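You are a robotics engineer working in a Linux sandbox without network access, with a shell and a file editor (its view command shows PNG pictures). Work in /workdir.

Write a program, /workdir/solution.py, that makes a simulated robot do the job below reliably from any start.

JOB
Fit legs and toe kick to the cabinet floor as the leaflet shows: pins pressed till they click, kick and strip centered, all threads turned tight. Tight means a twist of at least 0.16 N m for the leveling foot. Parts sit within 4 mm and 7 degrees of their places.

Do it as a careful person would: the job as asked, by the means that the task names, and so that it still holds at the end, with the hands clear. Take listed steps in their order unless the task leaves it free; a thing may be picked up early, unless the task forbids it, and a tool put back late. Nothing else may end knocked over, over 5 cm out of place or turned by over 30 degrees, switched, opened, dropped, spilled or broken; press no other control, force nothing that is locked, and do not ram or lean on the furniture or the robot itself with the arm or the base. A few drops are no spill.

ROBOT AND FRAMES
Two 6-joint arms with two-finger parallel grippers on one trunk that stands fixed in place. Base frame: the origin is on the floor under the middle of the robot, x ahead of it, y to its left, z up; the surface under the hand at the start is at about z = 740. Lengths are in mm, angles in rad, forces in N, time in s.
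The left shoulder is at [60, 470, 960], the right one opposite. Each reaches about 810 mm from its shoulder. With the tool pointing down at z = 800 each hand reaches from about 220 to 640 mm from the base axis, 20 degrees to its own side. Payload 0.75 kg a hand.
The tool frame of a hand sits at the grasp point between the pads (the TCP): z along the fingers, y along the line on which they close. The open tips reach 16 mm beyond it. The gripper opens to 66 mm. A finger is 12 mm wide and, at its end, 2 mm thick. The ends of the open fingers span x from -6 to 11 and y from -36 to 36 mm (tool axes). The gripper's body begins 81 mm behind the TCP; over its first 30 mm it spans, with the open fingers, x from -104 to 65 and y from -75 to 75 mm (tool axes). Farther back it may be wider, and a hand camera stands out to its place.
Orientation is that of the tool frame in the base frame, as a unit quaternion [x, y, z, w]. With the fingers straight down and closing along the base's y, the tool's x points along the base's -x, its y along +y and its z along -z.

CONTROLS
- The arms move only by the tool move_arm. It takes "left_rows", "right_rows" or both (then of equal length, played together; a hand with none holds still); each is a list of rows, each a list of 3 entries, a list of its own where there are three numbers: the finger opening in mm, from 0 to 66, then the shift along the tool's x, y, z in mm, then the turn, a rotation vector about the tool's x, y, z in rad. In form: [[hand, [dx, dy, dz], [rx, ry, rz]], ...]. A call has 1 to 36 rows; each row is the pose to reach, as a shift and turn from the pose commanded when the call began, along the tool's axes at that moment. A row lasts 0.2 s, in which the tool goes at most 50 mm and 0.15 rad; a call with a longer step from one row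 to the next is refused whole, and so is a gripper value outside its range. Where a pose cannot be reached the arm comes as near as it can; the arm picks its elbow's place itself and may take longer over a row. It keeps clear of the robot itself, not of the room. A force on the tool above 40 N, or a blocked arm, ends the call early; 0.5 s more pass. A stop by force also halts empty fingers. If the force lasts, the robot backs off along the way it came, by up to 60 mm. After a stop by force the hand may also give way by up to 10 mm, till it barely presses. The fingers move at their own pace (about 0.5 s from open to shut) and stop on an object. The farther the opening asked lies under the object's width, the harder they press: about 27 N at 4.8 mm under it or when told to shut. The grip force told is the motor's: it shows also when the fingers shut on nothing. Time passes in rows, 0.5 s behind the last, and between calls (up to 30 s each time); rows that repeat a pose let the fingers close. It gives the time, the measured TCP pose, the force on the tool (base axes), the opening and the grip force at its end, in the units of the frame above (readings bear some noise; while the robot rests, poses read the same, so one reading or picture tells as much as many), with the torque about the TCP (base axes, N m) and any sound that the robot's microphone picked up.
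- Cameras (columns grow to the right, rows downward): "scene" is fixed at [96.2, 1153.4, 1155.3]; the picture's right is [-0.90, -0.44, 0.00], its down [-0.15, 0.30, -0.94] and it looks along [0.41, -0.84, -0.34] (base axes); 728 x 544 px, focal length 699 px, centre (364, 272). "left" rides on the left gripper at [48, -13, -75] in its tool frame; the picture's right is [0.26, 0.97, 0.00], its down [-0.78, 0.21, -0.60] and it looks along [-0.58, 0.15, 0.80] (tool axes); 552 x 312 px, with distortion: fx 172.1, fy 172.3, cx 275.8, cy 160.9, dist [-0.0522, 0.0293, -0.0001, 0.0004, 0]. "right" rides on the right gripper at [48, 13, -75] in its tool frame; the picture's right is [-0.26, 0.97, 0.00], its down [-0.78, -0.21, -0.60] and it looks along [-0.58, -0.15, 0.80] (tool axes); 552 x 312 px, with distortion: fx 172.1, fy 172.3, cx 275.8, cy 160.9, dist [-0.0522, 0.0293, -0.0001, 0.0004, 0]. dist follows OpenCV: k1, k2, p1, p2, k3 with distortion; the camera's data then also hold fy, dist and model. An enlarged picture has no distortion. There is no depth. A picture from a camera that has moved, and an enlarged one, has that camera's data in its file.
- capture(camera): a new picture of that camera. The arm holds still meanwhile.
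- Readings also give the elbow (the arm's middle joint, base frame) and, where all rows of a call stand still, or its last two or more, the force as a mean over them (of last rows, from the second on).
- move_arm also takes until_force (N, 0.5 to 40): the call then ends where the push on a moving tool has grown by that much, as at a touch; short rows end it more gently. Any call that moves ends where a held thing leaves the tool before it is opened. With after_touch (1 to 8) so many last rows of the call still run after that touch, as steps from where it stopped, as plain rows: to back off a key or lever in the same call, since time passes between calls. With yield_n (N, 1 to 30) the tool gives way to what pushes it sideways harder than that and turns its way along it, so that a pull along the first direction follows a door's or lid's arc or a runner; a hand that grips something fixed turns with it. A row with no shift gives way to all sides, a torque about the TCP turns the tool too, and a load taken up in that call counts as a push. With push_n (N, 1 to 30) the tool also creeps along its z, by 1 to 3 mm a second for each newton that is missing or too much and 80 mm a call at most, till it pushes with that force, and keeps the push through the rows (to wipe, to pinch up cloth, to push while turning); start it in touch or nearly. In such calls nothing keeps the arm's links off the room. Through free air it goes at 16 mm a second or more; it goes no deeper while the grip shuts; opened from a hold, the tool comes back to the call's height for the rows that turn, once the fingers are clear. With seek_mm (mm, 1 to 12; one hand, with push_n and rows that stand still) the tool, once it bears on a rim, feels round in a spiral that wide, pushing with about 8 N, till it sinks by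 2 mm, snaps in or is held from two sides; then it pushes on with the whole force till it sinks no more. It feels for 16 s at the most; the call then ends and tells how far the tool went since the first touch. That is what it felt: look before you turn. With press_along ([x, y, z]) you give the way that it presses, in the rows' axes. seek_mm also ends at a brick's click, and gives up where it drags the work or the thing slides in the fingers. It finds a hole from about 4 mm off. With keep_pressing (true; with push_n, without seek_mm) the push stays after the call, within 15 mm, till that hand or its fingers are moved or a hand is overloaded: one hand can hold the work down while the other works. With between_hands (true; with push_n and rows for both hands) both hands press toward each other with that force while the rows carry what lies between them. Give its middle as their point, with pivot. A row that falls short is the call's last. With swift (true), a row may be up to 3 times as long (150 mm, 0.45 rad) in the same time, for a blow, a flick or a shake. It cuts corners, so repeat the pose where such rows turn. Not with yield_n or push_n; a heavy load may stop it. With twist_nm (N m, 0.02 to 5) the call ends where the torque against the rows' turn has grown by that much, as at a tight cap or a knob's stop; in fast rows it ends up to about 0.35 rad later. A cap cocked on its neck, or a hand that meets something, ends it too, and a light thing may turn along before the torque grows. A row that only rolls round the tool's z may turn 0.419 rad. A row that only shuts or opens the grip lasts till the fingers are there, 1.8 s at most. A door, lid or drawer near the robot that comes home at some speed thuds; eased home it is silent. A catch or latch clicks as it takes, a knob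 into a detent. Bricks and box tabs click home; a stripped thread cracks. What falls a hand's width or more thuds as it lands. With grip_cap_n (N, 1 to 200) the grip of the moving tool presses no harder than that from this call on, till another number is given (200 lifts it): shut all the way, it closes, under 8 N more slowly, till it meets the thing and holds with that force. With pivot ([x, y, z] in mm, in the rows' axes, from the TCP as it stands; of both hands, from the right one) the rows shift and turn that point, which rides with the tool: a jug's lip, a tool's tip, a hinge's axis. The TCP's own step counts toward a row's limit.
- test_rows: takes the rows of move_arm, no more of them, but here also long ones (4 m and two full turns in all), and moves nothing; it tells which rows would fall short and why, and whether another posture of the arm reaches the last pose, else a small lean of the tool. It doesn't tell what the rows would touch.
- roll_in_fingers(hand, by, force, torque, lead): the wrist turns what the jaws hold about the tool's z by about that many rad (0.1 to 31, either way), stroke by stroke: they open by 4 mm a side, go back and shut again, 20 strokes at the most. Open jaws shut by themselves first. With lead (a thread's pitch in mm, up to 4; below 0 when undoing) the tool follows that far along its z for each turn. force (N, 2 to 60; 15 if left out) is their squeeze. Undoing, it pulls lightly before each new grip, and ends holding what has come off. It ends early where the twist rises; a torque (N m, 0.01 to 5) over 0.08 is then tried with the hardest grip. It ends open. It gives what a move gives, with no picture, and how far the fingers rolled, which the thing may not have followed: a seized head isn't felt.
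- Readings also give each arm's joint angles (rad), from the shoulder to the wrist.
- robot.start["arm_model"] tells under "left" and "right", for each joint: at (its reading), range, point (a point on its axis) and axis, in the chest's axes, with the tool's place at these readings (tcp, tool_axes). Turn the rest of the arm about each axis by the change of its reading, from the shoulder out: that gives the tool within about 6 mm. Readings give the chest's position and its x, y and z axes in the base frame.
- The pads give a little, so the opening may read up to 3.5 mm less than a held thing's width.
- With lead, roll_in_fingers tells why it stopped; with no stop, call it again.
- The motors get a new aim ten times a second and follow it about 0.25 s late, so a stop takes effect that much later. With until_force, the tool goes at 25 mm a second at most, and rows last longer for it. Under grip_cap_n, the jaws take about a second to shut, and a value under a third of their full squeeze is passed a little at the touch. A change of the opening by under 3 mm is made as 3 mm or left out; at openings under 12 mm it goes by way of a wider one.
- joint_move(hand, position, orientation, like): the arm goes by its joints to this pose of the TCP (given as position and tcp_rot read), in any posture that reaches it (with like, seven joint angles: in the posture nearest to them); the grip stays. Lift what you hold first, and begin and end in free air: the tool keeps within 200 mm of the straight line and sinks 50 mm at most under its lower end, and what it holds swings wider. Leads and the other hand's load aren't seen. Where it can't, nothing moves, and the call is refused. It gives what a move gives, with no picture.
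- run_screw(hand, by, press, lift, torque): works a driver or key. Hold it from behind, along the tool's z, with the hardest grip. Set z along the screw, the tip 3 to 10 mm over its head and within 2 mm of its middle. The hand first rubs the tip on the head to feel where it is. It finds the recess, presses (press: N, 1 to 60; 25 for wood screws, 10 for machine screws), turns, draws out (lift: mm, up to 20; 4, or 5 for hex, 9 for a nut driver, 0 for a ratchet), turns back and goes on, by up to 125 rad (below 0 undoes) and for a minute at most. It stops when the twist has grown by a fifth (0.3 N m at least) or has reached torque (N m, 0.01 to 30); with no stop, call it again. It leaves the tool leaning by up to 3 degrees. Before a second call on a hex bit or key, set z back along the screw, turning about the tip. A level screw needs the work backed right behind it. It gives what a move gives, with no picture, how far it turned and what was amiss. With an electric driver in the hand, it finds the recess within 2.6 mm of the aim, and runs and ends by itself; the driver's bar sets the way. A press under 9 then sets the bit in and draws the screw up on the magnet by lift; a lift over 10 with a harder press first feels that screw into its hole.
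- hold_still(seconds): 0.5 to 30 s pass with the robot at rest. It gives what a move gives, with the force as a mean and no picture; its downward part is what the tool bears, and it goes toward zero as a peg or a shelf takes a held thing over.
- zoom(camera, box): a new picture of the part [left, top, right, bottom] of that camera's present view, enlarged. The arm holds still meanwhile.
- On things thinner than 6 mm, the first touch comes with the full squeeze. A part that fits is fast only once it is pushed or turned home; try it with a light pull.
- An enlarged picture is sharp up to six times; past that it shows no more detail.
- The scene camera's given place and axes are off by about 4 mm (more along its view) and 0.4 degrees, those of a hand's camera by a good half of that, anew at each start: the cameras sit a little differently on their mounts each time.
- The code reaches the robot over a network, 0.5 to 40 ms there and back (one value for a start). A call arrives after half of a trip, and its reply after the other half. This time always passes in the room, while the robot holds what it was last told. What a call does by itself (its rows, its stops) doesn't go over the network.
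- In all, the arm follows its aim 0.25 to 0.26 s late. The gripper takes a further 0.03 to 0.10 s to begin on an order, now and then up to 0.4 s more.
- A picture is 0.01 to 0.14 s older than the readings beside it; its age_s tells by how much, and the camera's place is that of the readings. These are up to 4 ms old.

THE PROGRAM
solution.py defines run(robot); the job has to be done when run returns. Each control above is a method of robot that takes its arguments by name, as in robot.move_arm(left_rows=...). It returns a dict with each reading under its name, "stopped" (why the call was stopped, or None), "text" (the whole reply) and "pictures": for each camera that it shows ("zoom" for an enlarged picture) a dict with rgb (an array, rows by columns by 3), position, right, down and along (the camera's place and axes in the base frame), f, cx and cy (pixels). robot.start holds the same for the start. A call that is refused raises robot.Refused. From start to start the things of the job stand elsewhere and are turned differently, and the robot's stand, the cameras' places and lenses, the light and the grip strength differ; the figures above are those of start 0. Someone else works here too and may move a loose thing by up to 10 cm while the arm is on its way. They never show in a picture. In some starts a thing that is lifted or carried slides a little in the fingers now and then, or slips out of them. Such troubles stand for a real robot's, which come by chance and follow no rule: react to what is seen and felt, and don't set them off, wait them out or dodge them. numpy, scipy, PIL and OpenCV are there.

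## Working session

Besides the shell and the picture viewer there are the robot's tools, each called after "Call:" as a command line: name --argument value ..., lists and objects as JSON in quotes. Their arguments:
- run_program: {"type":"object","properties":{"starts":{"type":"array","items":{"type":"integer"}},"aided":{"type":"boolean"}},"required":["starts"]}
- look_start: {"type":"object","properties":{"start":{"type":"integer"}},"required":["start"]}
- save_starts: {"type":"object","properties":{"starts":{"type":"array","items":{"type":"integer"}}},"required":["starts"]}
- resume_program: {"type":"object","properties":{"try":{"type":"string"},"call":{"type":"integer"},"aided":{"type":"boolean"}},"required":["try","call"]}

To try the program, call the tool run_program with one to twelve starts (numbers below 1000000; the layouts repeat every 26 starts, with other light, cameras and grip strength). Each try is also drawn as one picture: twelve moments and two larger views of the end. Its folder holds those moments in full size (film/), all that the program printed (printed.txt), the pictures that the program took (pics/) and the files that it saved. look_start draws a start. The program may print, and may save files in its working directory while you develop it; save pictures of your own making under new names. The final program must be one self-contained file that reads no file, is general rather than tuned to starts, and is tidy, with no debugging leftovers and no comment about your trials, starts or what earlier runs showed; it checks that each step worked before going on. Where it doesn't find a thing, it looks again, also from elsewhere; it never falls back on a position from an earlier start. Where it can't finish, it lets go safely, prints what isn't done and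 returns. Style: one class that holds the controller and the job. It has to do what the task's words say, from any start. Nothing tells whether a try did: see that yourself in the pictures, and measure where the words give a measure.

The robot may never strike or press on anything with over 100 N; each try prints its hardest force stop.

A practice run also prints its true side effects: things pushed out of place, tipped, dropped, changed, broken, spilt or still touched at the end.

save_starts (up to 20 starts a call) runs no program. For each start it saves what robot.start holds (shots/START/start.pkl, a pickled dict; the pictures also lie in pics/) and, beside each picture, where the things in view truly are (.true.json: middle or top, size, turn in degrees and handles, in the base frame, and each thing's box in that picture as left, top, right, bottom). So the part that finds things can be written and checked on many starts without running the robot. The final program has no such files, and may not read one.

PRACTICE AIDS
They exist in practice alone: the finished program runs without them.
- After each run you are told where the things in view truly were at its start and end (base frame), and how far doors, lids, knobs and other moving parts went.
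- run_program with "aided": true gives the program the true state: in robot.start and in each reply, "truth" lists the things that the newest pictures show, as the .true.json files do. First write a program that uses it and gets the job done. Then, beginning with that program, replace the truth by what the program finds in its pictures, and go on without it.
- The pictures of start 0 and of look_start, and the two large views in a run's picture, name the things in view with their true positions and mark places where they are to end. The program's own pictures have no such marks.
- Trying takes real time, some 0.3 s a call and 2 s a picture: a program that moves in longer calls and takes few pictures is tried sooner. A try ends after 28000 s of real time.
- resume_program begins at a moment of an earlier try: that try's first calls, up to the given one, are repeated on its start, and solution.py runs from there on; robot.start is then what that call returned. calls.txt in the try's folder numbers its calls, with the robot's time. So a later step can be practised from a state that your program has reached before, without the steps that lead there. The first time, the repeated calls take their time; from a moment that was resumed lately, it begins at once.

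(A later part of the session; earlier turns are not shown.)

```bash
cd /workdir && cat src/f_arm.py
```

```text
SWEEPS = {
    'left': [(560, 130), (680, 200), (760, 400), (730, 620), (650, 400), (610, 640), (530, 400), (490, 640),
             (410, 400), (380, 640), (300, 400), (290, 620)],
    'right': [(560, 20), (680, -90), (670, -320), (550, -110), (550, -340), (430, -90), (430, -340), (310, -90), (310, -320)],
}


CLUTCH, TIGHT = 19., .3
PATIENCE = 700.
Trouble = RuntimeError


class CabinetBase:
    """Controls both arms and does the job."""

    def __init__(self, robot):
        self.robot = robot
        self.mishaps = (Trouble, ValueError, LookupError, ArithmeticError, cv2.error, robot.Refused)
        self.arms = {hand: Record(error=np.zeros(18), opening=66., held=None, white=None, trim=np.zeros(6),
                                  synced=False)
                     for hand in SIDE}
        self.things = [Record(kind='platform', T=frame(), fitted=False)]
        self.panel = None
        self.fitted = {}
        self.sightings = []
        self.vacant = []
        self.lost = []
        self.strayed = set()
        self.clicks = self.clock = self.deadline = 0
        self.busy = None
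        self.scene = lens_of(robot.start['pictures']['scene'])
        self.note(robot.start)
        for hand, arm in self.arms.items():
            arm.lens = lens_of(robot.start['pictures'][hand])
            arm.given_mount = inv(arm.read) @ arm.lens.given
            arm.mount = arm.finger_mount = arm.given_mount
            arm.command = arm.read

    # ------------------------------------------------------------ readings

    def note(self, reply):
        self.clock = reply.get('clock', self.clock)
        self.clicks += any(word in reply.get('text', '').partition('heard')[2] for word in ('snap', 'click'))
        for hand, arm in self.arms.items():
            if hand + '_position' in reply:
                q = np.delete(reply[hand + '_joint angles'], 2)
                arm.read = frame(reply[hand + '_position'], forward(hand, q)[:3, :3])
                arm.q = inverse(hand, arm.read)
                arm.width = reply[hand + '_opening']
                arm.force = np.array(reply.get(hand + '_mean force', reply[hand + '_force']))
                arm.torque = np.array(reply[hand + '_wrist_torque'])
        return reply

    def pose_at(self, hand, q):
        """Where the tool truly is at read joint angles q."""
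        return forward(hand, q + joint_error(hand, q, self.arms[hand].error))

    def tool(self, hand):
        return self.pose_at(hand, self.arms[hand].q)

    def joints_for(self, hand, T, slack=0.):
        """Joint readings that put the tool truly at T, or None where the arm can't."""
        true = inverse(hand, T)
        if ((true < LOWEST_JOINTS - .12) | (true > HIGHEST_JOINTS + .12)).any():
            return None
        error = self.arms[hand].error
        q = true - joint_error(hand, true - error[:6], error)
        inside = (q > LOWEST_JOINTS - slack).all() and (q < HIGHEST_JOINTS + slack).all()
        return q if inside and true[2] > LOWEST_JOINTS[2] - slack else None

    # ------------------------------------------------------------ free space

    def clearance(self, points, skip=()):
        """How far points stay from the table and the known things, up to 40 mm."""
        least = min(40., points[:, 2].min() - TABLE)
        low, high = points.min(0) - least, points.max(0) + least
        carried = [arm.held.thing for arm in self.arms.values() if arm.held]
        for thing in self.things:
            s = SHAPES[thing.kind]
            middle = apply(thing.T, s.middle)
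            reach = abs(thing.T[:3, :3]) @ (s.high - s.middle)
            if (middle + reach < low).any() or (middle - reach > high).any():
                continue
            near = points[(abs(points - middle) < reach + max(least, 0)).all(1)]
            if len(near) and not any(thing is other for other in (*skip, *carried)):
                least = min(least, distance(s, apply(inv(thing.T), near)).min())
        return least

    def bulk(self, hand, opening=None, held=True):
        """Points of the hand and what it holds, in the tool frame."""
        arm = self.arms[hand]
        points = hand_points(2 * int(np.ceil((max(arm.opening, arm.width) if opening is None else opening) / 2)))
        if held and arm.held:
            points = np.vstack([points, apply(arm.held.T, part_points(arm.held.thing.kind))])
        return points

    def line(self, hand, A, B, step=25.):
        """Joint path on which the tool goes straight from A to B, or None."""
        way = gap(B, A)
        count = int(max(1, np.ceil(norm(way[:3]) / step), np.ceil(norm(way[3:]) / .12)))
        path = [self.joints_for(hand, nudged(A, way * k / count), .06) for k in range(1, count + 1)]
        return None if any(q is None for q in path) else path

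    def raised(self, hand, T, height):
        """Joint path from T up to a height, drawing in where the arm is too short for that."""
        if height <= T[2, 3]:
            return []
        inward = unit((shoulder(hand) - T[:3, 3] + T[:3, 2] * HAND) * [1, 1, 0])
        paths = [self.line(hand, T, moved(T, EZ * (height - T[2, 3]) + inward * pull)) for pull in (0, 15, 30, 60, 100, -40)]
        return max((path for path in paths if path), key=lambda path: min(path[-1][2], .6), default=None)

    def route(self, hand, goal):
        """The lowest joint path to a tool pose that keeps clear of everything, or None."""
        start, q_start, q_goal = self.tool(hand), self.arms[hand].q, self.joints_for(hand, goal, .06)
        if q_goal is None:
            return None
        points = self.bulk(hand)
        ends = [(T[:3, 3], self.clearance(apply(T, points)) - 1.5) for T in (start, goal)]
        held = self.arms[hand].held
        low = (max if held and held.thing.kind == 'kick' else min)(start[2, 3], goal[2, 3])
        for share, height in product((1, .4), low + np.array([0, 25, 50, 80, 110, 150, 190, 240, 300])):
            up, down = self.raised(hand, start, height), self.raised(hand, goal, height)
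            if up is None or down is None:
                continue
            a, b = [q_start, *up][-1], [q_goal, *down][-1]
            way = gap(forward(hand, b), forward(hand, a))
            count = int(max(1, norm(way[:3]) / 22, abs(b - a).sum() / .22))
            path = [*up, *(a + (b - a) * k / count for k in range(1, count + 1)), *[q_goal, *down][-2::-1]]
            for q in path:
                T = self.pose_at(hand, q)
                need = share * min(16, *(max(free, 0) + .05 * norm(T[:3, 3] - p) for p, free in ends))
                if self.clearance(apply(T, points)) < need:
                    break
            else:
                return path
        return None

    # ------------------------------------------------------------ motion

    def send(self, hand, poses, **options):
        """Command poses (as the motors read them), one a row; tells whether the call ran through."""
        arm = self.arms[hand]
        steps = [inv(arm.command) @ T for T in poses]
        rows = [[float(arm.opening), s[:3, 3].tolist(), rotvec(s).tolist()] for s in steps]
        reply = self.note(self.robot.move_arm(**{hand + '_rows': rows}, **options))
        whole = not reply['stopped'] and 'out of reach' not in reply['text']
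        arm.command = poses[-1] if whole else forward(hand, arm.q + self.lead(hand, arm.q))
        arm.synced &= whole
        arm.reply = reply
        return whole

    def lead(self, hand, q, direction=0.):
        """How far the joints' aims must lie ahead of q, against sag and against friction in a direction."""
        weight = weight_on(hand, q)
        return self.arms[hand].trim + SAG * weight + (PLAY + PLAY_UNDER_WEIGHT * abs(weight)) * direction

    def resync(self, hand):
        """Make the commanded pose, which no reading tells, a known one. The hand has to be in free air."""
        arm = self.arms[hand]
        goal = forward(hand, arm.q + self.lead(hand, arm.q))
        self.note(self.robot.joint_move(hand=hand, position=goal[:3, 3].tolist(), like=np.insert(arm.q, 2, 0).tolist(),
                                        orientation=Rotation.from_matrix(goal[:3, :3]).as_quat().tolist()))
        arm.command, arm.synced = goal, True

    def follow(self, hand, path, pace=1., **options):
        """Run along a joint path, starting and ending gently."""
        arm = self.arms[hand]
        knots = np.array([inverse(hand, arm.command), *path])
        poses = [forward(hand, q) for q in knots]
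        ways = np.array([gap(b, a) for a, b in zip(poses, poses[1:])])
        cost = np.maximum(np.linalg.norm(ways[:, :3], axis=1) / 44, np.linalg.norm(ways[:, 3:], axis=1) / .12)
        steps = abs(np.diff(knots, axis=0)).max(1) / np.interp(np.minimum(knots[1:, 2], knots[:-1, 2]), [.4, .9], [.06, .2])
        cost = np.r_[0, np.cumsum(np.maximum(cost, steps) + 1e-6)] / pace
        speeds = np.ones(int(np.ceil(cost[-1] + .9)))
        speeds[[0, -1]] = .55
        marks = np.cumsum(speeds) / speeds.sum() * cost[-1]
        rows = [forward(hand, [np.interp(m, cost, j) for j in knots.T]) for m in marks]
        while rows:
            turned = [norm(rotvec(inv(arm.command) @ T)) for T in rows[:36]]
            count = next((k for k, a in enumerate(turned) if a > 2.7), len(turned))
            if not self.send(hand, rows[:count], **options):
                return False
            rows = rows[count:]
        return True

    def travel(self, hand, goal):
        """Go to a pose through free air. Joint friction can read as a touch, so a stop is followed by a slower try."""
        arm = self.arms[hand]
        for pace in (.6 if arm.held else 1., .3):
            if not arm.synced:
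                self.resync(hand)
            path = self.route(hand, goal)
            for _ in range(2):
                if path is None and self.tool(hand)[2, 3] < TABLE + 200:
                    self.rise(hand, 35, .4)
                    path = self.route(hand, goal)
            if path is None:
                raise Trouble('no free way for the %s hand' % hand)
            arm.trim *= max(.3, 1 - norm(path[-1] - arm.q))
            if self.follow(hand, [q + self.lead(hand, q) for q in path], pace):
                return
            if arm.held and not self.grips(hand):
                break
        raise Trouble('the %s hand was stopped on its way' % hand)

    def grips(self, hand):
        """Whether the opening still is that of the part that was taken."""
        arm = self.arms[hand]
        return -5 < arm.width - arm.held.hold.width < 2.5

    def set_fingers(self, hand, opening, **options):
        arm = self.arms[hand]
        arm.opening = float(np.clip(opening, 0, 66))
        self.send(hand, [arm.command], **options)

    def park(self, hand):
        goal = frame([300, 520 * SIDE[hand], 1010], pointing(0))
        if norm(self.tool(hand)[:3, 3] - goal[:3, 3]) > 30:
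            self.travel(hand, goal)
```

```bash
cd /workdir && cat src/g_look.py src/h_plan.py
```

```text
    # ------------------------------------------------------------ looking

    def snap(self, hand, box):
        """An enlarged picture of a part of the hand camera's view."""
        arm = self.arms[hand]
        view = make_view(self.robot.zoom(camera=hand, box=[float(b) for b in box])['pictures']['zoom'])
        arm.read = view.given @ inv(arm.given_mount)
        arm.q = inverse(hand, arm.read)
        view.hand, view.q, view.width = hand, arm.q, int(round(arm.width))
        self.locate(view)
        return view

    def locate(self, view):
        """Give a view its camera pose, as far as the arm's errors are known by now."""
        view.tool = self.pose_at(view.hand, view.q)
        view.T = view.tool @ self.arms[view.hand].mount
        view.screens = [(fingers(view.width, 1.5), view.tool)]
        view.white = self.arms[view.hand].white

    def look(self, hand, points, margin=10.):
        """A picture enlarged around world points, with a margin in mm."""
        return self.snap(hand, box_around(self.arms[hand].lens, self.tool(hand) @ self.arms[hand].mount, points, margin))

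    def look_across(self, points, margin=10.):
        """A picture of the fixed camera, enlarged around world points."""
        box = box_around(self.scene, self.scene.T, points, margin)
        view = make_view(self.robot.zoom(camera='scene', box=box)['pictures']['zoom'])
        view.T = self.scene.T @ inv(self.scene.given) @ view.given
        view.screens = [(part, self.tool(hand)) for hand, arm in self.arms.items() for part in (fingers(int(arm.width), 1.5), BODY)]
        return view

    def align_scene(self):
        """Correct the fixed camera's pose by where it sees the panel."""
        view = self.look_across(apply(self.panel.T, part_points('panel')), 25)
        others = screens_of(t for t in self.things if t is not self.panel)
        shifts = square(24, 24, 3) @ view.T[:3, :3].T
        start = best_votes('panel', [self.panel.T], [view], shifts, 3, others)[0][1]
        found = fit(SHAPES['panel'], self.panel.T, spread(10, .6), [view], others, 6, start)
        if found.score > .35:
            self.scene.T = self.panel.T @ inv(found.T) @ self.scene.T

    def viewpoint(self, hand, aim, reach, R):
        """The tool pose with axes R from which aim shows just above the finger tips, reach away."""
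        sight = R @ unit([-.2, .08 * SIDE[hand], 1])
        return frame(aim - sight * reach - R @ self.arms[hand].mount[:3, 3], R)

    def overlook(self, hand, aim, reach=330., yaw=0., tilt=0., roll=0.):
        """Go to look down on a point, leaning more where the arm is short, and take a wide picture."""
        away = np.asarray(aim) - shoulder(hand)
        outward = np.cross(unit(away * [1, 1, 0]), EZ)
        for lean in np.array([0, 8, 16, 24, 32, 40, -10, -20]) * DEG:
            goal = self.viewpoint(hand, aim, reach, turn(outward * lean) @ pointing(yaw, tilt, roll))
            if self.joints_for(hand, goal) is not None and self.clearance(apply(goal, self.bulk(hand))) > 25:
                self.travel(hand, goal)
                size = self.arms[hand].lens.size
                return self.snap(hand, size[[0, 1, 0, 1]] * [.24, 0, .76, .52])
        return None

    # ------------------------------------------------------------ calibration

    def measure_fingers(self, hand):
        """Fix the camera's place on the hand by where it sees the finger tips."""
        arm = self.arms[hand]
        view = self.look(hand, apply(self.tool(hand), [[0, -36, 8], [0, 36, 8]]), 14)
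        view.T, view.screens = arm.given_mount, []
        model, prior = finger_tips(arm.width), spread(2.5, .2, lever=FINGER_TIP)
        tips = max((fit(model, frame(), prior, [view], blur=9, start=frame([x, y, 0]))
                    for x in (-2.5, 0, 2.5) for y in (-2.5, 0, 2.5)), key=lambda found: found.score)
        if tips.score > .6:
            arm.mount = arm.finger_mount = moved(arm.given_mount, FINGER_TIP - apply(tips.T, FINGER_TIP))
        return tips.score > .6

    def panel_guesses(self, view):
        """Poses of the panel that would explain a blue label in the view."""
        r, g, b = np.moveaxis(smoothed(view) + 1, 2, 0)
        blue = cv2.morphologyEx(((b > 1.15 * r) & (b > .95 * g)).astype(np.uint8), cv2.MORPH_CLOSE, np.ones((3, 3)))
        for contour in cv2.findContours(blue, cv2.RETR_EXTERNAL, cv2.CHAIN_APPROX_NONE)[0]:
            middle, size, angle = cv2.minAreaRect(on_plane(view, contour[:, 0], PANEL_TOP)[:, :2].astype(np.float32))
            if 95 < max(size) < 175 and 10 < min(size) < 34:
                for half in (0, PI):
                    R = turn(EZ * (angle * DEG + half + (size[0] < size[1]) * PI / 2))
                    yield frame([*middle, PANEL_TOP], R) @ frame([0, -62, 0])

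    def sight_panel(self, view):
        """Find the panel in a view however wrong the arm reads, and learn the arm's errors from it."""
        panel, loose = SHAPES['panel'], spread(40, 8)
        best = fit(panel, self.panel.T, loose, [view], blur=12) if self.panel else Record(score=0)
        for guess in self.panel_guesses(view):
            for tilt in np.array([(0, 0), (4, 0), (-4, 0), (0, 4), (0, -4), (5, 5), (-5, 5), (5, -5), (-5, -5)]) * DEG:
                if best.score < .62:
                    start = nudged(guess @ frame([0, 62, 0]), np.r_[0, 0, 0, tilt, 0]) @ frame([0, -62, 0])
                    best = max(best, fit(panel, start, loose, [view], blur=14), key=lambda found: found.score)
        if best.score < .55 or best.seen < 120:
            return False
        if self.panel is None:
            self.panel = Record(kind='panel', T=upright(best.T, PANEL_TOP), fitted=True)
            self.things.append(self.panel)
        noise = best.cov + spread(.5, .07, lever=view.T[:3, 3] - best.T[:3, 3])
        self.sightings.append((view.hand, view.q, inv(view.T) @ best.T, np.linalg.cholesky(np.linalg.inv(noise)).T))
        self.solve_errors()
        return True

    def solve_errors(self):
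        """The joint errors, camera turns and panel pose that best explain all sightings of the panel."""
        scale = np.r_[np.r_[2, 2, 2, 4, 4, 4, np.full(6, .5), np.full(6, .25), np.full(3, .25)] * DEG, .15, .15, .3]
        tips, panel = frame(FINGER_TIP), self.panel.T

        def unpack(x):
            for arm, part in zip(self.arms.values(), x[3:].reshape(2, -1) * scale):
                arm.error = part[:18]
                arm.mount = tips @ frame(part[21:], turn(part[18:21])) @ inv(tips) @ arm.finger_mount
            self.panel.T = nudged(panel, np.r_[x[:2], 0, 0, 0, x[2] * DEG])

        def misfit(x):
            unpack(x)
            return np.concatenate([x[3:]] + [
                weight @ gap(self.pose_at(hand, q) @ self.arms[hand].mount @ seen, self.panel.T)
                for hand, q, seen, weight in self.sightings])

        unpack(least_squares(misfit, np.zeros(3 + 2 * len(scale)), loss='soft_l1', f_scale=2., max_nfev=15).x)

    def calibrate(self, hand):
        """Look at the panel from several postures; returns the views."""
        side, views, good = SIDE[hand], [], 0
        for aim in ((430, 130), (380, 60), (380, 220), (480, 130), (330, 130), (430, -40), (430, 320)):
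            if self.panel is None:
                views.append(self.overlook(hand, [*aim, TABLE], 350, -.6 * side))
                if views[-1] and not self.sight_panel(views[-1]):
                    self.sight_panel(self.snap(hand, [0, 0, *self.arms[hand].lens.size]))
        if self.panel is None:
            raise Trouble('the panel was not found')
        for yaw, tilt, roll, reach in ((-50, 0, 0, 330), (5, 10, -22, 300), (-110, 18, 12, 300), (-165, -10, 20, 300),
                                       (-70, -15, 0, 300), (-30, 25, 15, 320), (-90, 5, -15, 330), (-10, 0, 0, 330)):
            if good < 5:
                aim = self.panel.T[:3, 3] + [15, 20 * side, 0]
                views.append(self.overlook(hand, aim, reach, yaw * DEG * side, tilt * DEG, roll * DEG * side))
                good += bool(views[-1]) and self.sight_panel(views[-1])
        if good < 3:
            raise Trouble('the %s hand could not be calibrated' % hand)
        return [view for view in views if view]

    def sweep(self, hand, spots):
        views = [self.overlook(hand, [*spot, TABLE]) for spot in spots]
        return [view for view in views if view]

    def survey(self):
        """Calibrate both arms, take pictures of the whole table and find the things on it."""
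        views = []
        self.things = [thing for thing in self.things if thing.kind in ('platform', 'panel')]
        self.park('right')
        for hand, spots in SWEEPS.items():
            for yaw, y in ((0, 420), (-1, 300), (-.5, 150)):
                self.overlook(hand, [400, y * SIDE[hand], TABLE], yaw=yaw * SIDE[hand])
                if self.measure_fingers(hand):
                    break
            self.set_fingers(hand, 0)
            own = self.calibrate(hand) + self.sweep(hand, spots)
            self.park(hand)
            self.arms[hand].white = table_colour(own, self.panel.T)
            views += own
        for view in views:
            self.locate(view)
        for kind in ('kick', 'strip', 'block'):
            bar = find_bar(kind, views, screens_of(self.things), TABLE + 6 * (kind == 'kick'))
            if bar.score > .45:
                self.things.append(bar)
                if kind == 'kick':
                    self.things.append(Record(kind='stand', T=moved(bar.T, -6 * EZ), fitted=False))
                    self.things.append(find_leaflet(views, bar.T[:3, 3], screens_of(self.things)))
        for kind in ('pin', 'socket', 'foot', 'clip', 'leg'):
            self.things += find_parts(kind, views, self.things)
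        self.align_scene()

    def forget(self, thing):
        """Note that a part is no longer where it was."""
        self.things = [other for other in self.things if other is not thing]
        self.lost.append(thing)
        self.strayed.add(thing.kind)

    def loose(self, kind):
        """The parts of a kind that are still to be fitted, after searching for whatever is missing."""
        if not any(thing.kind == kind and not thing.fitted for thing in self.things + self.lost):
            self.lost.append(Record(kind=kind, T=self.panel.T, fitted=False))
        while self.lost:
            self.rediscover(self.lost[0])
            self.lost.pop(0)
        return [thing for thing in self.things if thing.kind == kind and not thing.fitted]

    def rediscover(self, thing):
        """Look for a part around where it last was, then all over the table."""
        kind, place = thing.kind, middle_of(thing)
        near = 'left' if place[1] > 0 else 'right'
        ghosts = [a for a in self.vacant if a.kind == kind and sum(norm(middle_of(a) - middle_of(b)) < 15 for b in self.vacant) > 1]
        views, best = [], Record(score=0.)
        rounds = [(near, place[:2] + np.array([(55, 0), (-55, 0)])),
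                  (near, place[:2] + np.array([(130, 90), (130, -90), (-110, 90), (-110, -90)])),
                  *((hand, [*SWEEPS[hand], (430, 130), (310, 130)]) for hand in sorted(SIDE, key=near.__ne__))]
        for (hand, spots), enough in zip(rounds, (.55, .5, .5, .42)):
            self.park(OTHER[hand])
            self.arms[hand].opening = 0.
            views += self.sweep(hand, spots)
            if kind in BARS:
                found = [find_fallen(kind, views, self.things)]
            else:
                found = (part for downs, panel in ((None, None), (DOWNS[kind], None), (DOWNS[kind], self.panel))
                         for part in find_parts(kind, views, self.things + ghosts, 1, downs, panel))
            for part in found:
                best = max(best, part, key=lambda part: part.score)
                if best.score > .6:
                    break
            if best.score > enough + .1 * (kind in BARS):
                thing.T = best.T
                self.things.append(thing)
                return
        raise Trouble('a %s was not found' % kind)

    def follow_panel(self, hand):
        """Find the panel again, and move the parts that are fitted to it along."""
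        arm = self.arms[hand]
        for aside, yaw in ((0, -50), (90, 0), (-90, -90)):
            view = self.overlook(hand, self.panel.T[:3, 3] + aside * EY, 350, yaw * DEG * SIDE[hand])
            if view is None:
                continue
            if arm.held:
                view.screens.append((SHAPES[arm.held.thing.kind], self.carried(hand)))
            poses = [self.panel.T @ frame(R=turn(EZ * a * DEG)) for a in range(-24, 25, 3)]
            fits = []
            for T in [self.panel.T, *(T for _, T in best_votes('panel', poses, [view], square(110, 110, 5), 5)[:3])]:
                parts = [(s, T @ inv(self.panel.T) @ P) for s, P in screens_of(self.fitted.values())]
                fits.append(fit(SHAPES['panel'], T, slide(8, 3), [view], parts, 8))
            found = max(fits, key=lambda found: found.score * min(found.seen, 150))
            if found.score > .5 and found.seen > 80:
                change = upright(found.T, PANEL_TOP) @ inv(self.panel.T)
                for thing in (self.panel, *self.fitted.values()):
                    thing.T = change @ thing.T
                return
        raise Trouble('the panel was not found again')

    # ------------------------------------------------------------ planning

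    def hardness(self, hand, tools, rise=45.):
        """The strain of the arm at tool poses; infinite where it can't get there from rise above."""
        high, offset = tools.copy(), self.arms[hand].error[:6]
        high[..., 2, 3] += rise
        able = True
        for T in (high, tools):
            true = inverse(hand, T)
            q = true - offset
            able = able & ((q > LOWEST_JOINTS + .02) & (q < HIGHEST_JOINTS - .02)).all(-1) & (true[..., 2] > LOWEST_JOINTS[2])
        return np.where(able, strain(q, tools), np.inf)

    def crowding(self, tool, opening, skip):
        """The price of little room for the hand at a pose."""
        points = apply(tool, hand_points(2 * int(opening / 2)))
        near = np.linalg.norm(points - apply(tool, FINGER_TIP), axis=1) < opening / 2 + 25
        tips, body = self.clearance(points[near], skip), self.clearance(points[~near], skip)
        return over(5, tips, 4) + over(12, body, 4) if tips > 0 and body > 3 else np.inf

    def room(self, points, skip):
        """How far points on the table or the panel lie from the known things."""
        return np.min([distance(SHAPES[t.kind], apply(inv(t.T), points + EZ * z)) for t in self.things
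                       if not any(t is other for other in skip) for z in (3, 14)], 0)

    def rests(self, thing, goal):
        """Poses, grouped by looks, in which a part can be set down at free places; on its side too if it has fallen over."""
        kind, s = thing.kind, SHAPES[thing.kind]
        if kind in BARS:
            return [twins(kind, T) for T in (self.panel.T @ LANES[kind], *self.bar_places(thing), *self.trestles(thing))]
        spots, panel = SPOTS.copy(), SHAPES['panel']
        inside = (abs(apply(inv(self.panel.T), spots)[:, :2]) < panel.high[:2] - s.radius).all(1)
        edge = distance(panel, apply(inv(self.panel.T), spots + 9 * EZ))
        spots[inside, 2] = PANEL_TOP
        room = np.minimum(self.room(spots, [thing, self.panel]), np.where(inside, np.inf, edge + 10))
        need = norm((s.high - s.low)[:2]) / 2 + 26
        spots, room = spots[room > need], np.minimum(room[room > need], need + 40)
        reach = [np.linalg.norm(spots - shoulder(hand), axis=1) for hand in SIDE]
        chosen, groups = [], []
        for far, count in ((np.maximum(*reach), 8), (np.linalg.norm(spots - middle_of(thing), axis=1) / 2, 4),
                           (np.linalg.norm(spots - goal[:3, 3], axis=1) / 2, 4)):
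            chosen += list(np.argsort(far - room)[:count])
        for k, down in enumerate(DOWNS[kind]):
            if k == 0 or (kind != 'pin' and thing.T[2, 2] < .5 and abs(down[2]) < .5):
                folds = (FOLDS.get(kind, 1) or 24) if down[2] == -1 else 1
                groups += [[resting(kind, down, spot, 2 * PI * (step / 24 + n / folds), spot[2]) for n in range(folds)]
                           for spot in spots[np.unique(chosen)] for step in range(24 // folds)]
        return groups

    def bar_places(self, bar):
        """Poses in which a bar stands free on the table, near a shoulder or near where it is."""
        poses = np.array([frame(spot, turn(EZ * k * PI / 8)) for spot in SPOTS[::2] for k in range(8)])
        points = poses[:, None, :3, 3] + poses[:, None, :3, 0] * np.linspace(-190, 190, 13)[:, None]
        inside = ((points > SPOTS.min(0) - 25) & (points < SPOTS.max(0) + 50)).all((1, 2))
        room = self.room(points[inside].reshape(-1, 3), [bar]).reshape(-1, 13).min(1)
        poses, room = poses[inside][room > 30], np.minimum(room[room > 30], 80)
        ranks = [np.argsort(np.linalg.norm(poses[:, :3, 3] - p, axis=1) / 6 - room)[:12] for p in (*map(shoulder, SIDE), bar.T[:3, 3])]
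        return poses[np.unique(ranks)]

    def trestles(self, bar):
        """Poses of a strip that has rolled over on top of two feet, where a level hand can turn it back."""
        if bar.kind != 'strip' or bar.T[2, 2] > .7 or ('foot', 3) not in self.fitted:
            return []
        tops = apply(self.panel.T, CORNERS @ np.eye(2, 3))
        downs = DOWNS['strip'][:1 + int(bar.T[2, 2] < -.7)]
        return [resting('strip', down, (a + b) / 2, np.arctan2(*(b - a)[1::-1]), FOOT_TOP) for down in downs
                for i, j in ((0, 1), (2, 3), (0, 2), (1, 3)) for a, b in ((tops[i], tops[j]), (tops[j], tops[i]))]

    def plan(self, thing, goals, rise, relay=True, onward=None):
        """The first carry on the easiest way of a part to one of the goals, or None.

        Where one carry can't do it, the part is set down on the way and taken anew, maybe by the other hand.
        onward is the motion that follows at the goal, for which the hand needs room as well.
        """
        kind = thing.kind
        sources = [(T, lean * DEG, twist * DEG) for T in twins(kind, thing.T)
                   for lean in LEANS.get(kind, [0]) for twist in TWISTS.get(kind, [0])]
        places = [[T for T, _, _ in sources], goals] + (self.rests(thing, goals[0]) if relay else [])
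        poses, first = np.concatenate(places), np.cumsum([0] + [len(place) for place in places])
        choices = [(hand, hold) for hand in SIDE for hold in holds(kind)]
        backs = np.array([inv(hold.T) for hold in holds(kind)])
        tools = poses[:, None] @ backs
        level = (kind in BARS) | (abs(tools[..., 2, 1]) < .2)
        aloft = (kind == 'strip') & (poses[:, 2, 3] > PANEL_TOP + 100) & (np.arange(len(poses)) >= first[2])
        tools[:first[1]] = np.array([swung(kind, *source) for source in sources]) @ backs
        cost = np.full((len(poses), 2, len(backs)), np.inf)
        p, h = np.nonzero(level & (tools[..., 2, 2] < np.where(aloft, .1, -.45)[:, None]))
        for k, hand in enumerate(SIDE):
            cost[p, k, h] = self.hardness(hand, tools[p, h], np.where(p < first[1], 40, rise))
        cost = cost.reshape(len(poses), -1)
        cost[:first[1]] += [[over(abs(lean), 0, .12) + over(abs(twist), 0, .2) + bool(lean or twist)] for _, lean, twist in sources]
        cost[first[1]:first[2]] = 1.5 * cost[first[1]:first[2]] + [hold.price for _, hold in choices]
        cost[first[2]:] += [1 if hold.price == SPARE else hold.price for _, hold in choices]

        def opening(p, n, hold):
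            misfit = abs(np.array(sources[p][1:])).sum() if n == 0 and kind != 'strip' else 0
            return min(66., hold.width + (8 if n == 1 else 14) + 28 * misfit)

        least, checked = np.minimum.reduceat(cost, first[:-1]), set()
        while True:
            total, stops = cheapest_stops(least, 3.)
            stances = [(first[n] + cost[first[n]:first[n + 1], h].argmin(), n, h) for n, h in stops]
            if checked.issuperset(stances):
                break
            for p, n, h in set(stances) - checked:
                tool, room = tools[p, h % len(backs)], opening(p, n, choices[h][1])
                fouls = n == 0 and play(kind, inv(tool) @ poses[p], room) < 0
                cost[p, h] += np.inf if fouls else self.crowding(tool, room, [thing])
                if n == 1 and onward is not None:
                    cost[p, h] += 2 * self.crowding(onward @ tool, room, [thing])
                least[n, h] = cost[first[n]:first[n + 1], h].min()
            checked.update(stances)
        if not stances:
            return None
        (p, _, h), (end, _, _) = stances[:2]
        hand, hold = choices[h]
        return Record(cost=total, thing=thing, hand=hand, hold=hold, source=poses[p], opening=opening(p, 0, hold),
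                      stance=inv(poses[p]) @ tools[p, h % len(backs)], goal=poses[end], way=end - first[1],
                      last=len(stances) == 2)

    def easiest(self, tools, opening, skip=()):
        """The hand and the pose, out of some tool poses, that are the easiest."""
        best = np.inf, None, None
        for hand in SIDE:
            cost = self.hardness(hand, np.array(tools))
            for k in np.argsort(cost):
                if cost[k] < best[0]:
                    best = min(best, (cost[k] + self.crowding(tools[k], opening, skip), hand, tools[k]), key=lambda b: b[0])
        if best[1] is None:
            raise Trouble('no hand reaches the place')
        return best[1:]
```

```bash
cd /workdir && cat src/i_pick.py src/l_job.py src/z_run.py
```

```text
    # ------------------------------------------------------------ fine motion

    def glide(self, hand, path, pace=.3, load=0., **options):
        """Follow a joint path with the aim led by what sag and friction hold back, and by load at its end."""
        lead = self.lead(hand, path[-1], np.clip((path[-1] - path[0]) / (.5 * PLAY), -1, 1))
        return self.follow(hand, [*(q + lead for q in path), path[-1] + lead + load], pace, **options)

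    def slide_to(self, hand, goal, pace=.3, load=0., start=None):
        """Move the tool straight to a pose."""
        path = self.line(hand, self.tool(hand) if start is None else start, goal)
        if path is None:
            raise Trouble('the %s hand cannot reach its aim' % hand)
        first = self.arms[hand].q if start is None else self.joints_for(hand, start, .1)
        if not self.glide(hand, [first, *path], pace, load):
            raise Trouble('the %s hand met something' % hand)
        return path[-1] - self.arms[hand].q

    def trace(self, hand, poses, pace, load=0., **options):
        """Go through close-set tool poses under a steady load; tells whether nothing stopped the hand."""
        path = [self.joints_for(hand, T, .1) for T in poses]
        if any(q is None for q in path):
            raise Trouble('the %s hand cannot reach its aim' % hand)
        lead = [self.lead(hand, q, np.clip((q - p) / PLAY, -1, 1)) for p, q in zip(path, path[1:])]
        return self.follow(hand, [q + ahead + load for q, ahead in zip(path, lead[:1] + lead)], pace, **options)

    def way_up(self, hand, T, height):
        """Joint path from T straight up or, where the arm is too short for that, back along the fingers."""
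        paths = [self.line(hand, T, moved(T, way * height / way[2])) for way in (EZ, T[:3, 2]) if abs(way[2]) > .4]
        return max(filter(None, paths), key=lambda path: min(path[-1][2], .4), default=None) or self.raised(hand, T, T[2, 3] + height)

    def lower(self, hand, goal, lift=15., pace=.4):
        """Come down on a pose from lift above it, every joint moving, so that friction acts the same each time."""
        arm = self.arms[hand]
        q, up = self.joints_for(hand, goal, .08), self.way_up(hand, goal, lift)
        if q is None or up is None:
            raise Trouble('the %s hand cannot reach its aim' % hand)
        way = np.where(abs(q - up[-1]) < 2.5 * PLAY, 2.5 * PLAY * np.where(q - up[-1] < -.004, -1, 1), q - up[-1])
        back, lead = self.lead(hand, q, np.sign(q - way - arm.q)), self.lead(hand, q, np.sign(way))
        if not self.follow(hand, [arm.q + back, q - way + back, q - way + lead, q + lead], pace):
            raise Trouble('the %s hand met something' % hand)
        return q - arm.q

    def learn(self, hand, short, share=1.):
        arm = self.arms[hand]
        arm.trim = np.clip(arm.trim + share * short, -.07, .07)

    def load(self, hand, force, point):
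        """How far the joints' aims must lie ahead to press with force at a world point."""
        _, axes, pivots = chain(hand, self.arms[hand].q)
        return np.cross(axes, (point - pivots) / 1000) @ force / STIFFNESS

    def settle(self, hand, goal, point=FINGER_TIP, sideways=1., vertical=1.5, tries=4):
        """Bring a point of the tool to where it belongs at goal, learning what the soft joints leave undone."""
        arm = self.arms[hand]
        free = max(arm.force[2], 4)
        for attempt in range(tries):
            short = self.lower(hand, goal) if attempt or self.tool(hand)[2, 3] < goal[2, 3] + 12 else self.slide_to(hand, goal, .4)
            miss = apply(goal, point) - apply(self.tool(hand), point)
            if arm.force[2] > free + 8 and miss[2] < 0:
                break
            self.learn(hand, short, .8 if attempt < 2 else .5)
            if norm(miss[:2]) < sideways and abs(miss[2]) < vertical:
                break
        return miss

    def hover(self, hand, goal):
        """Travel to above a pose and come down on it."""
        above = moved(goal, EZ * 15)
        self.travel(hand, above if self.joints_for(hand, above, .06) is not None else goal)
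        self.learn(hand, self.lower(hand, goal, pace=.5))

    def rise(self, hand, height, pace=.5):
        arm, level = self.arms[hand], self.tool(hand)[2, 3] + height
        for _ in range(2):
            path = self.way_up(hand, self.tool(hand), max(level - self.tool(hand)[2, 3], 1))
            if path and self.glide(hand, [arm.q, *path], pace):
                return
            if arm.held and not self.grips(hand):
                raise Trouble('the %s has left the fingers' % arm.held.thing.kind)
        raise Trouble('the %s hand cannot rise' % hand)

    def withdraw(self, hand):
        """Rise till the hand is in free air, where its fingers could also shut."""
        for _ in range(4):
            if min(self.clearance(apply(self.tool(hand), self.bulk(hand, opening))) for opening in (None, 0)) < 8:
                self.rise(hand, 30, .4)

    # ------------------------------------------------------------ picking

    def nearby(self, place, skip=()):
        """Screens of the things around a place."""
        skip = (*skip, *(arm.held.thing for arm in self.arms.values() if arm.held))
        return screens_of([t for t in self.things if not any(t is other for other in skip)
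                           and distance(SHAPES[t.kind], apply(inv(t.T), [place]))[0] < 110])

    def sight(self, hand, thing, T, *others):
        """Look closely at a resting thing that should be at T, or else at one of some other poses."""
        s, tip = SHAPES[thing.kind], apply(self.tool(hand), FINGER_TIP)
        points = apply(T, part_points(thing.kind))
        view = self.look(hand, points[np.linalg.norm(points - tip, axis=1) < 260], 14)
        prior = spread([5, 5, 1.5], [.7, .7, 5], lever=apply(T, s.middle) - T[:3, 3])
        screens = self.nearby(T[:3, 3], [thing])
        found = max([fit(s, pose, prior, [view], screens, view.f / 35) for pose in (T, *others)], key=lambda found: found.score)
        return side_up(found, view, screens) if thing.kind == 'strip' and 'strip' in self.strayed else found

    def measure_held(self, hand, view=None):
        """Measure how the part lies in the fingers, searching wider where it seems to have slid."""
        arm, held = self.arms[hand], self.arms[hand].held
        s, points = SHAPES[held.thing.kind], apply(held.T, part_points(held.thing.kind))
        if not self.grips(hand):
            raise Trouble('the %s has left the fingers' % held.thing.kind)

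        def measure(view, T):
            own = Record(**{**vars(view), 'T': arm.mount, 'screens': [(fingers(view.width, .7), frame())]})
            return fit(s, T, spread([2, .5, 2], [.8, 3, .8], lever=held.hold.pinch - T[:3, 3]), [own], (), view.f / 60)

        near = apply(self.tool(hand), points[np.linalg.norm(points, axis=1) < 130])
        found = measure(view or self.look(hand, near, 8), held.T)
        if found.score < max(.55, .8 * held.score):
            view, pinch = self.look(hand, near, 25), frame(held.hold.pinch)
            down = -self.tool(hand)[2, :3] * [1, 0, 1]
            found = max((measure(view, pinch @ frame(down * fall + x * EX, turn(EY * a * DEG)) @ inv(pinch) @ held.T)
                         for fall in range(0, 60 if held.thing.kind == 'kick' else 30, 5)
                         for x, a in ((0, 0), (-5, 0), (5, 0), (0, -10), (0, 10))),
                        key=lambda found: found.score)
        if found.score < (.35 if held.thing.kind == 'leg' else .42):
            raise Trouble('the %s does not lie in the fingers as it should' % held.thing.kind)
        held.T, held.score = found.T, found.score

    def sight_held(self, hand, view=None):
        """Measure how the part lies in the fingers and make sure that it is still held well."""
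        held = self.arms[hand].held
        self.measure_held(hand, view)
        if (apply(inv(held.T), held.hold.pinch) - held.hold.point)[2] > 11:
            raise Trouble('the %s has slid in the fingers' % held.thing.kind)

    def pick(self, move):
        """Take a part with the planned hold; tells whether it was where it was thought to be."""
        hand, hold, thing = move.hand, move.hold, move.thing
        arm, tool = self.arms[hand], move.source @ move.stance
        self.park(OTHER[hand])
        arm.opening = min(66., move.opening + 12)
        top = apply(move.source, part_points(thing.kind))[:, 2].max()
        self.hover(hand, moved(tool, EZ * max(top + 18 - apply(tool, FINGER_TIP)[2], 35)))
        found = self.sight(hand, thing, move.source)
        if not credible(thing.kind, found):
            self.vacant.append(Record(kind=thing.kind, T=thing.T))
            self.forget(thing)
            return False
        thing.T = found.T
        if found.T[2, :3] @ move.source[2, :3] < .7:
            return False
        arm.opening = move.opening
        self.settle(hand, found.T @ move.stance, hold.pinch, 1.5, 2., 3)
        grip = inv(self.tool(hand)) @ found.T @ move.stance @ hold.T
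        grip[1, 3] -= apply(grip, hold.point)[1]
        arm.held = Record(thing=thing, hold=hold, T=grip, score=0., source=found.T)
        for _ in range(3):
            self.set_fingers(hand, 0, grip_cap_n=200)
            if self.grips(hand):
                self.rise(hand, 30, .35)
                self.sight_held(hand)
                return True
            self.set_fingers(hand, move.opening)
        arm.held = None
        self.rise(hand, max(top + 18 - apply(tool, FINGER_TIP)[2], 35))
        return False

    # ------------------------------------------------------------ the job

    def bring(self, kind, place, rise, onward=None):
        """Get a part of a kind into a hand with a hold that suits a place in the panel's frame; returns that hand."""
        for _ in range(7):
            choice = self.loose(kind)
            choice, goals = [self.busy] if self.busy else choice, twins(kind, self.panel.T @ place)
            moves = [self.plan(thing, goals, rise, False, onward) for thing in choice]
            if min(move.cost if move else np.inf for move in moves) > (11 if kind == 'pin' else 3):
                moves = [self.plan(thing, goals, rise, True, onward) for thing in choice]
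            if not any(moves):
                self.make_room(choice[0])
                continue
            move = min(filter(None, moves), key=lambda move: move.cost)
            self.busy = move.thing
            if self.pick(move):
                if move.last:
                    self.arms[move.hand].held.T = self.arms[move.hand].held.T @ inv(goals[move.way]) @ goals[0]
                    return move.hand
                self.put_down(move.hand, move.goal)
            if self.clock > self.deadline:
                break
        raise Trouble('the %s could not be taken' % kind)

    def make_room(self, thing):
        """Stand the loose kick on a free place if it is near a part that no hand can take."""
        for kick in self.things:
            near = kick.kind == 'kick' and distance(SHAPES['kick'], apply(inv(kick.T), [middle_of(thing)]))[0] < 150
            move = near and kick is not thing and not kick.fitted and self.plan(kick, [
                twin for T in self.bar_places(kick) for twin in twins('kick', T)
                if distance(SHAPES['kick'], apply(inv(T), [middle_of(thing)]))[0] > 150], 60, False)
            if move:
                return self.pick(move) and self.put_down(move.hand, move.goal)
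        raise Trouble('no hand can bring a %s to its place' % thing.kind)

    def stage_strip(self):
        """Lay the strip ready on the panel if the fitted kick would keep the hand from taking it."""
        strip, lane, things = self.loose('strip')[0], self.panel.T @ LANES['strip'], self.things
        self.things = [thing for thing in things if thing.kind != 'kick'] + [
            Record(kind='kick', T=self.panel.T @ FITS['kick'].seats[0] @ frame(R=turn(-EX * a))) for a in (0, .11)]
        goals = twins('strip', self.panel.T @ FITS['strip'].seats[0] @ hooked('strip', 1, 1, FITS['strip'].entry))
        move = self.plan(strip, goals, 35, False)
        self.things, self.busy = things, strip
        staging = self.plan(strip, twins('strip', lane), 130, move is None)
        if staging and (move is None or move.cost > staging.cost + 4):
            self.put_down(self.bring('strip', LANES['strip'], 130), lane)
        self.busy = None

    def insert(self, kind, slot):
        """Put a part of a kind into its place; returns its seat as measured."""
        way, place = FITS[kind], FITS[kind].seats[slot]
        base = self.fitted.get((way.base, slot), self.panel)
        if kind == 'strip':
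            place = inv(self.panel.T) @ self.fitted['kick', 0].T @ inv(FITS['kick'].seats[0]) @ place
            place[0, 3] = 0
        if kind in BARS:
            start = place @ hooked(kind, 1, 1, way.entry)
            hand = self.bring(kind, start, 35, self.panel.T @ place @ inv(self.panel.T @ start) if kind == 'kick' else None)
            seat = self.hook(hand, base, place, way)
        else:
            hand = self.bring(kind, place, way.entry + 30)
            self.busy.clicks = self.clicks
            seat = self.enter(hand, base, place, way)
            if kind == 'pin' and self.clicks == self.busy.clicks:
                home = moved(self.tool(hand), -EZ * (self.carried(hand) - seat)[2, 3])
                self.push(hand, home, apply(seat, 7 * EZ), (13, 19))
        self.release(hand, 14 if kind == 'foot' else 10)
        self.busy.T = self.panel.T @ place @ frame(EZ * THREAD_TRAVEL * (kind == 'foot'))
        if kind in ('socket', 'leg', 'clip'):
            self.confirm(hand, self.busy, seat)
        self.withdraw(hand)
        return seat

    def finish(self, kind, seat):
        """Click, tighten or centre the part that was just put in; tells whether it was there."""
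        if kind == 'pin':
            return self.clicks > self.busy.clicks or self.press(self.busy, seat)
        if kind == 'foot':
            return self.tighten(self.busy, seat)
        return kind not in BARS or self.centre(self.busy)

    def complete(self, kind, slot):
        """Fit one part, starting over where something goes wrong."""
        self.busy, seat, last = None, None, Trouble('a %s does not stay in its place' % kind)
        self.deadline = self.clock + PATIENCE
        for attempt in range(8):
            try:
                if attempt:
                    self.recover()
                if kind == 'kick' and not (self.busy and self.busy.kind == kind):
                    self.stage_strip()
                if seat is None:
                    seat = self.insert(kind, slot)
                if self.finish(kind, seat):
                    self.fitted[kind, slot], self.busy.fitted = self.busy, True
                    if kind not in BARS:
                        self.busy.T = self.panel.T @ FITS[kind].seats[slot]
                    return
                seat = None
            except self.mishaps as trouble:
                last = trouble
            if self.clock > self.deadline:
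                break
        raise last

    def recover(self):
        """Get both hands empty and into free air."""
        for hand, arm in self.arms.items():
            held = arm.held
            if held and arm.width < 3:
                arm.held = None
                held.thing.T = self.tool(hand) @ held.T
                self.forget(held.thing)
            elif not held and arm.opening == 0 and arm.width > 3:
                self.set_fingers(hand, arm.width + 12)
            self.withdraw(hand)
            if arm.held:
                self.lay_aside(hand)

    def work(self):
        """Do the leaflet's steps in their order."""
        steps = [(kind, slot) for kind, way in FITS.items() for slot in range(len(way.seats))]
        try:
            try:
                self.survey()
            except self.mishaps:
                self.recover()
                self.survey()
            while steps:
                self.complete(*steps[0])
                steps.pop(0)
        except self.mishaps as trouble:
            print('Stopped because %s. Not done: %s.' % (trouble, ', '.join('%s %d' % (k, n + 1) for k, n in steps)))
        for hand in SIDE:
            try:
                self.recover()
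                self.park(hand)
            except self.mishaps as trouble:
                print('The %s hand stays where it is: %s.' % (hand, trouble))


def run(robot):
    CabinetBase(robot).work()
```

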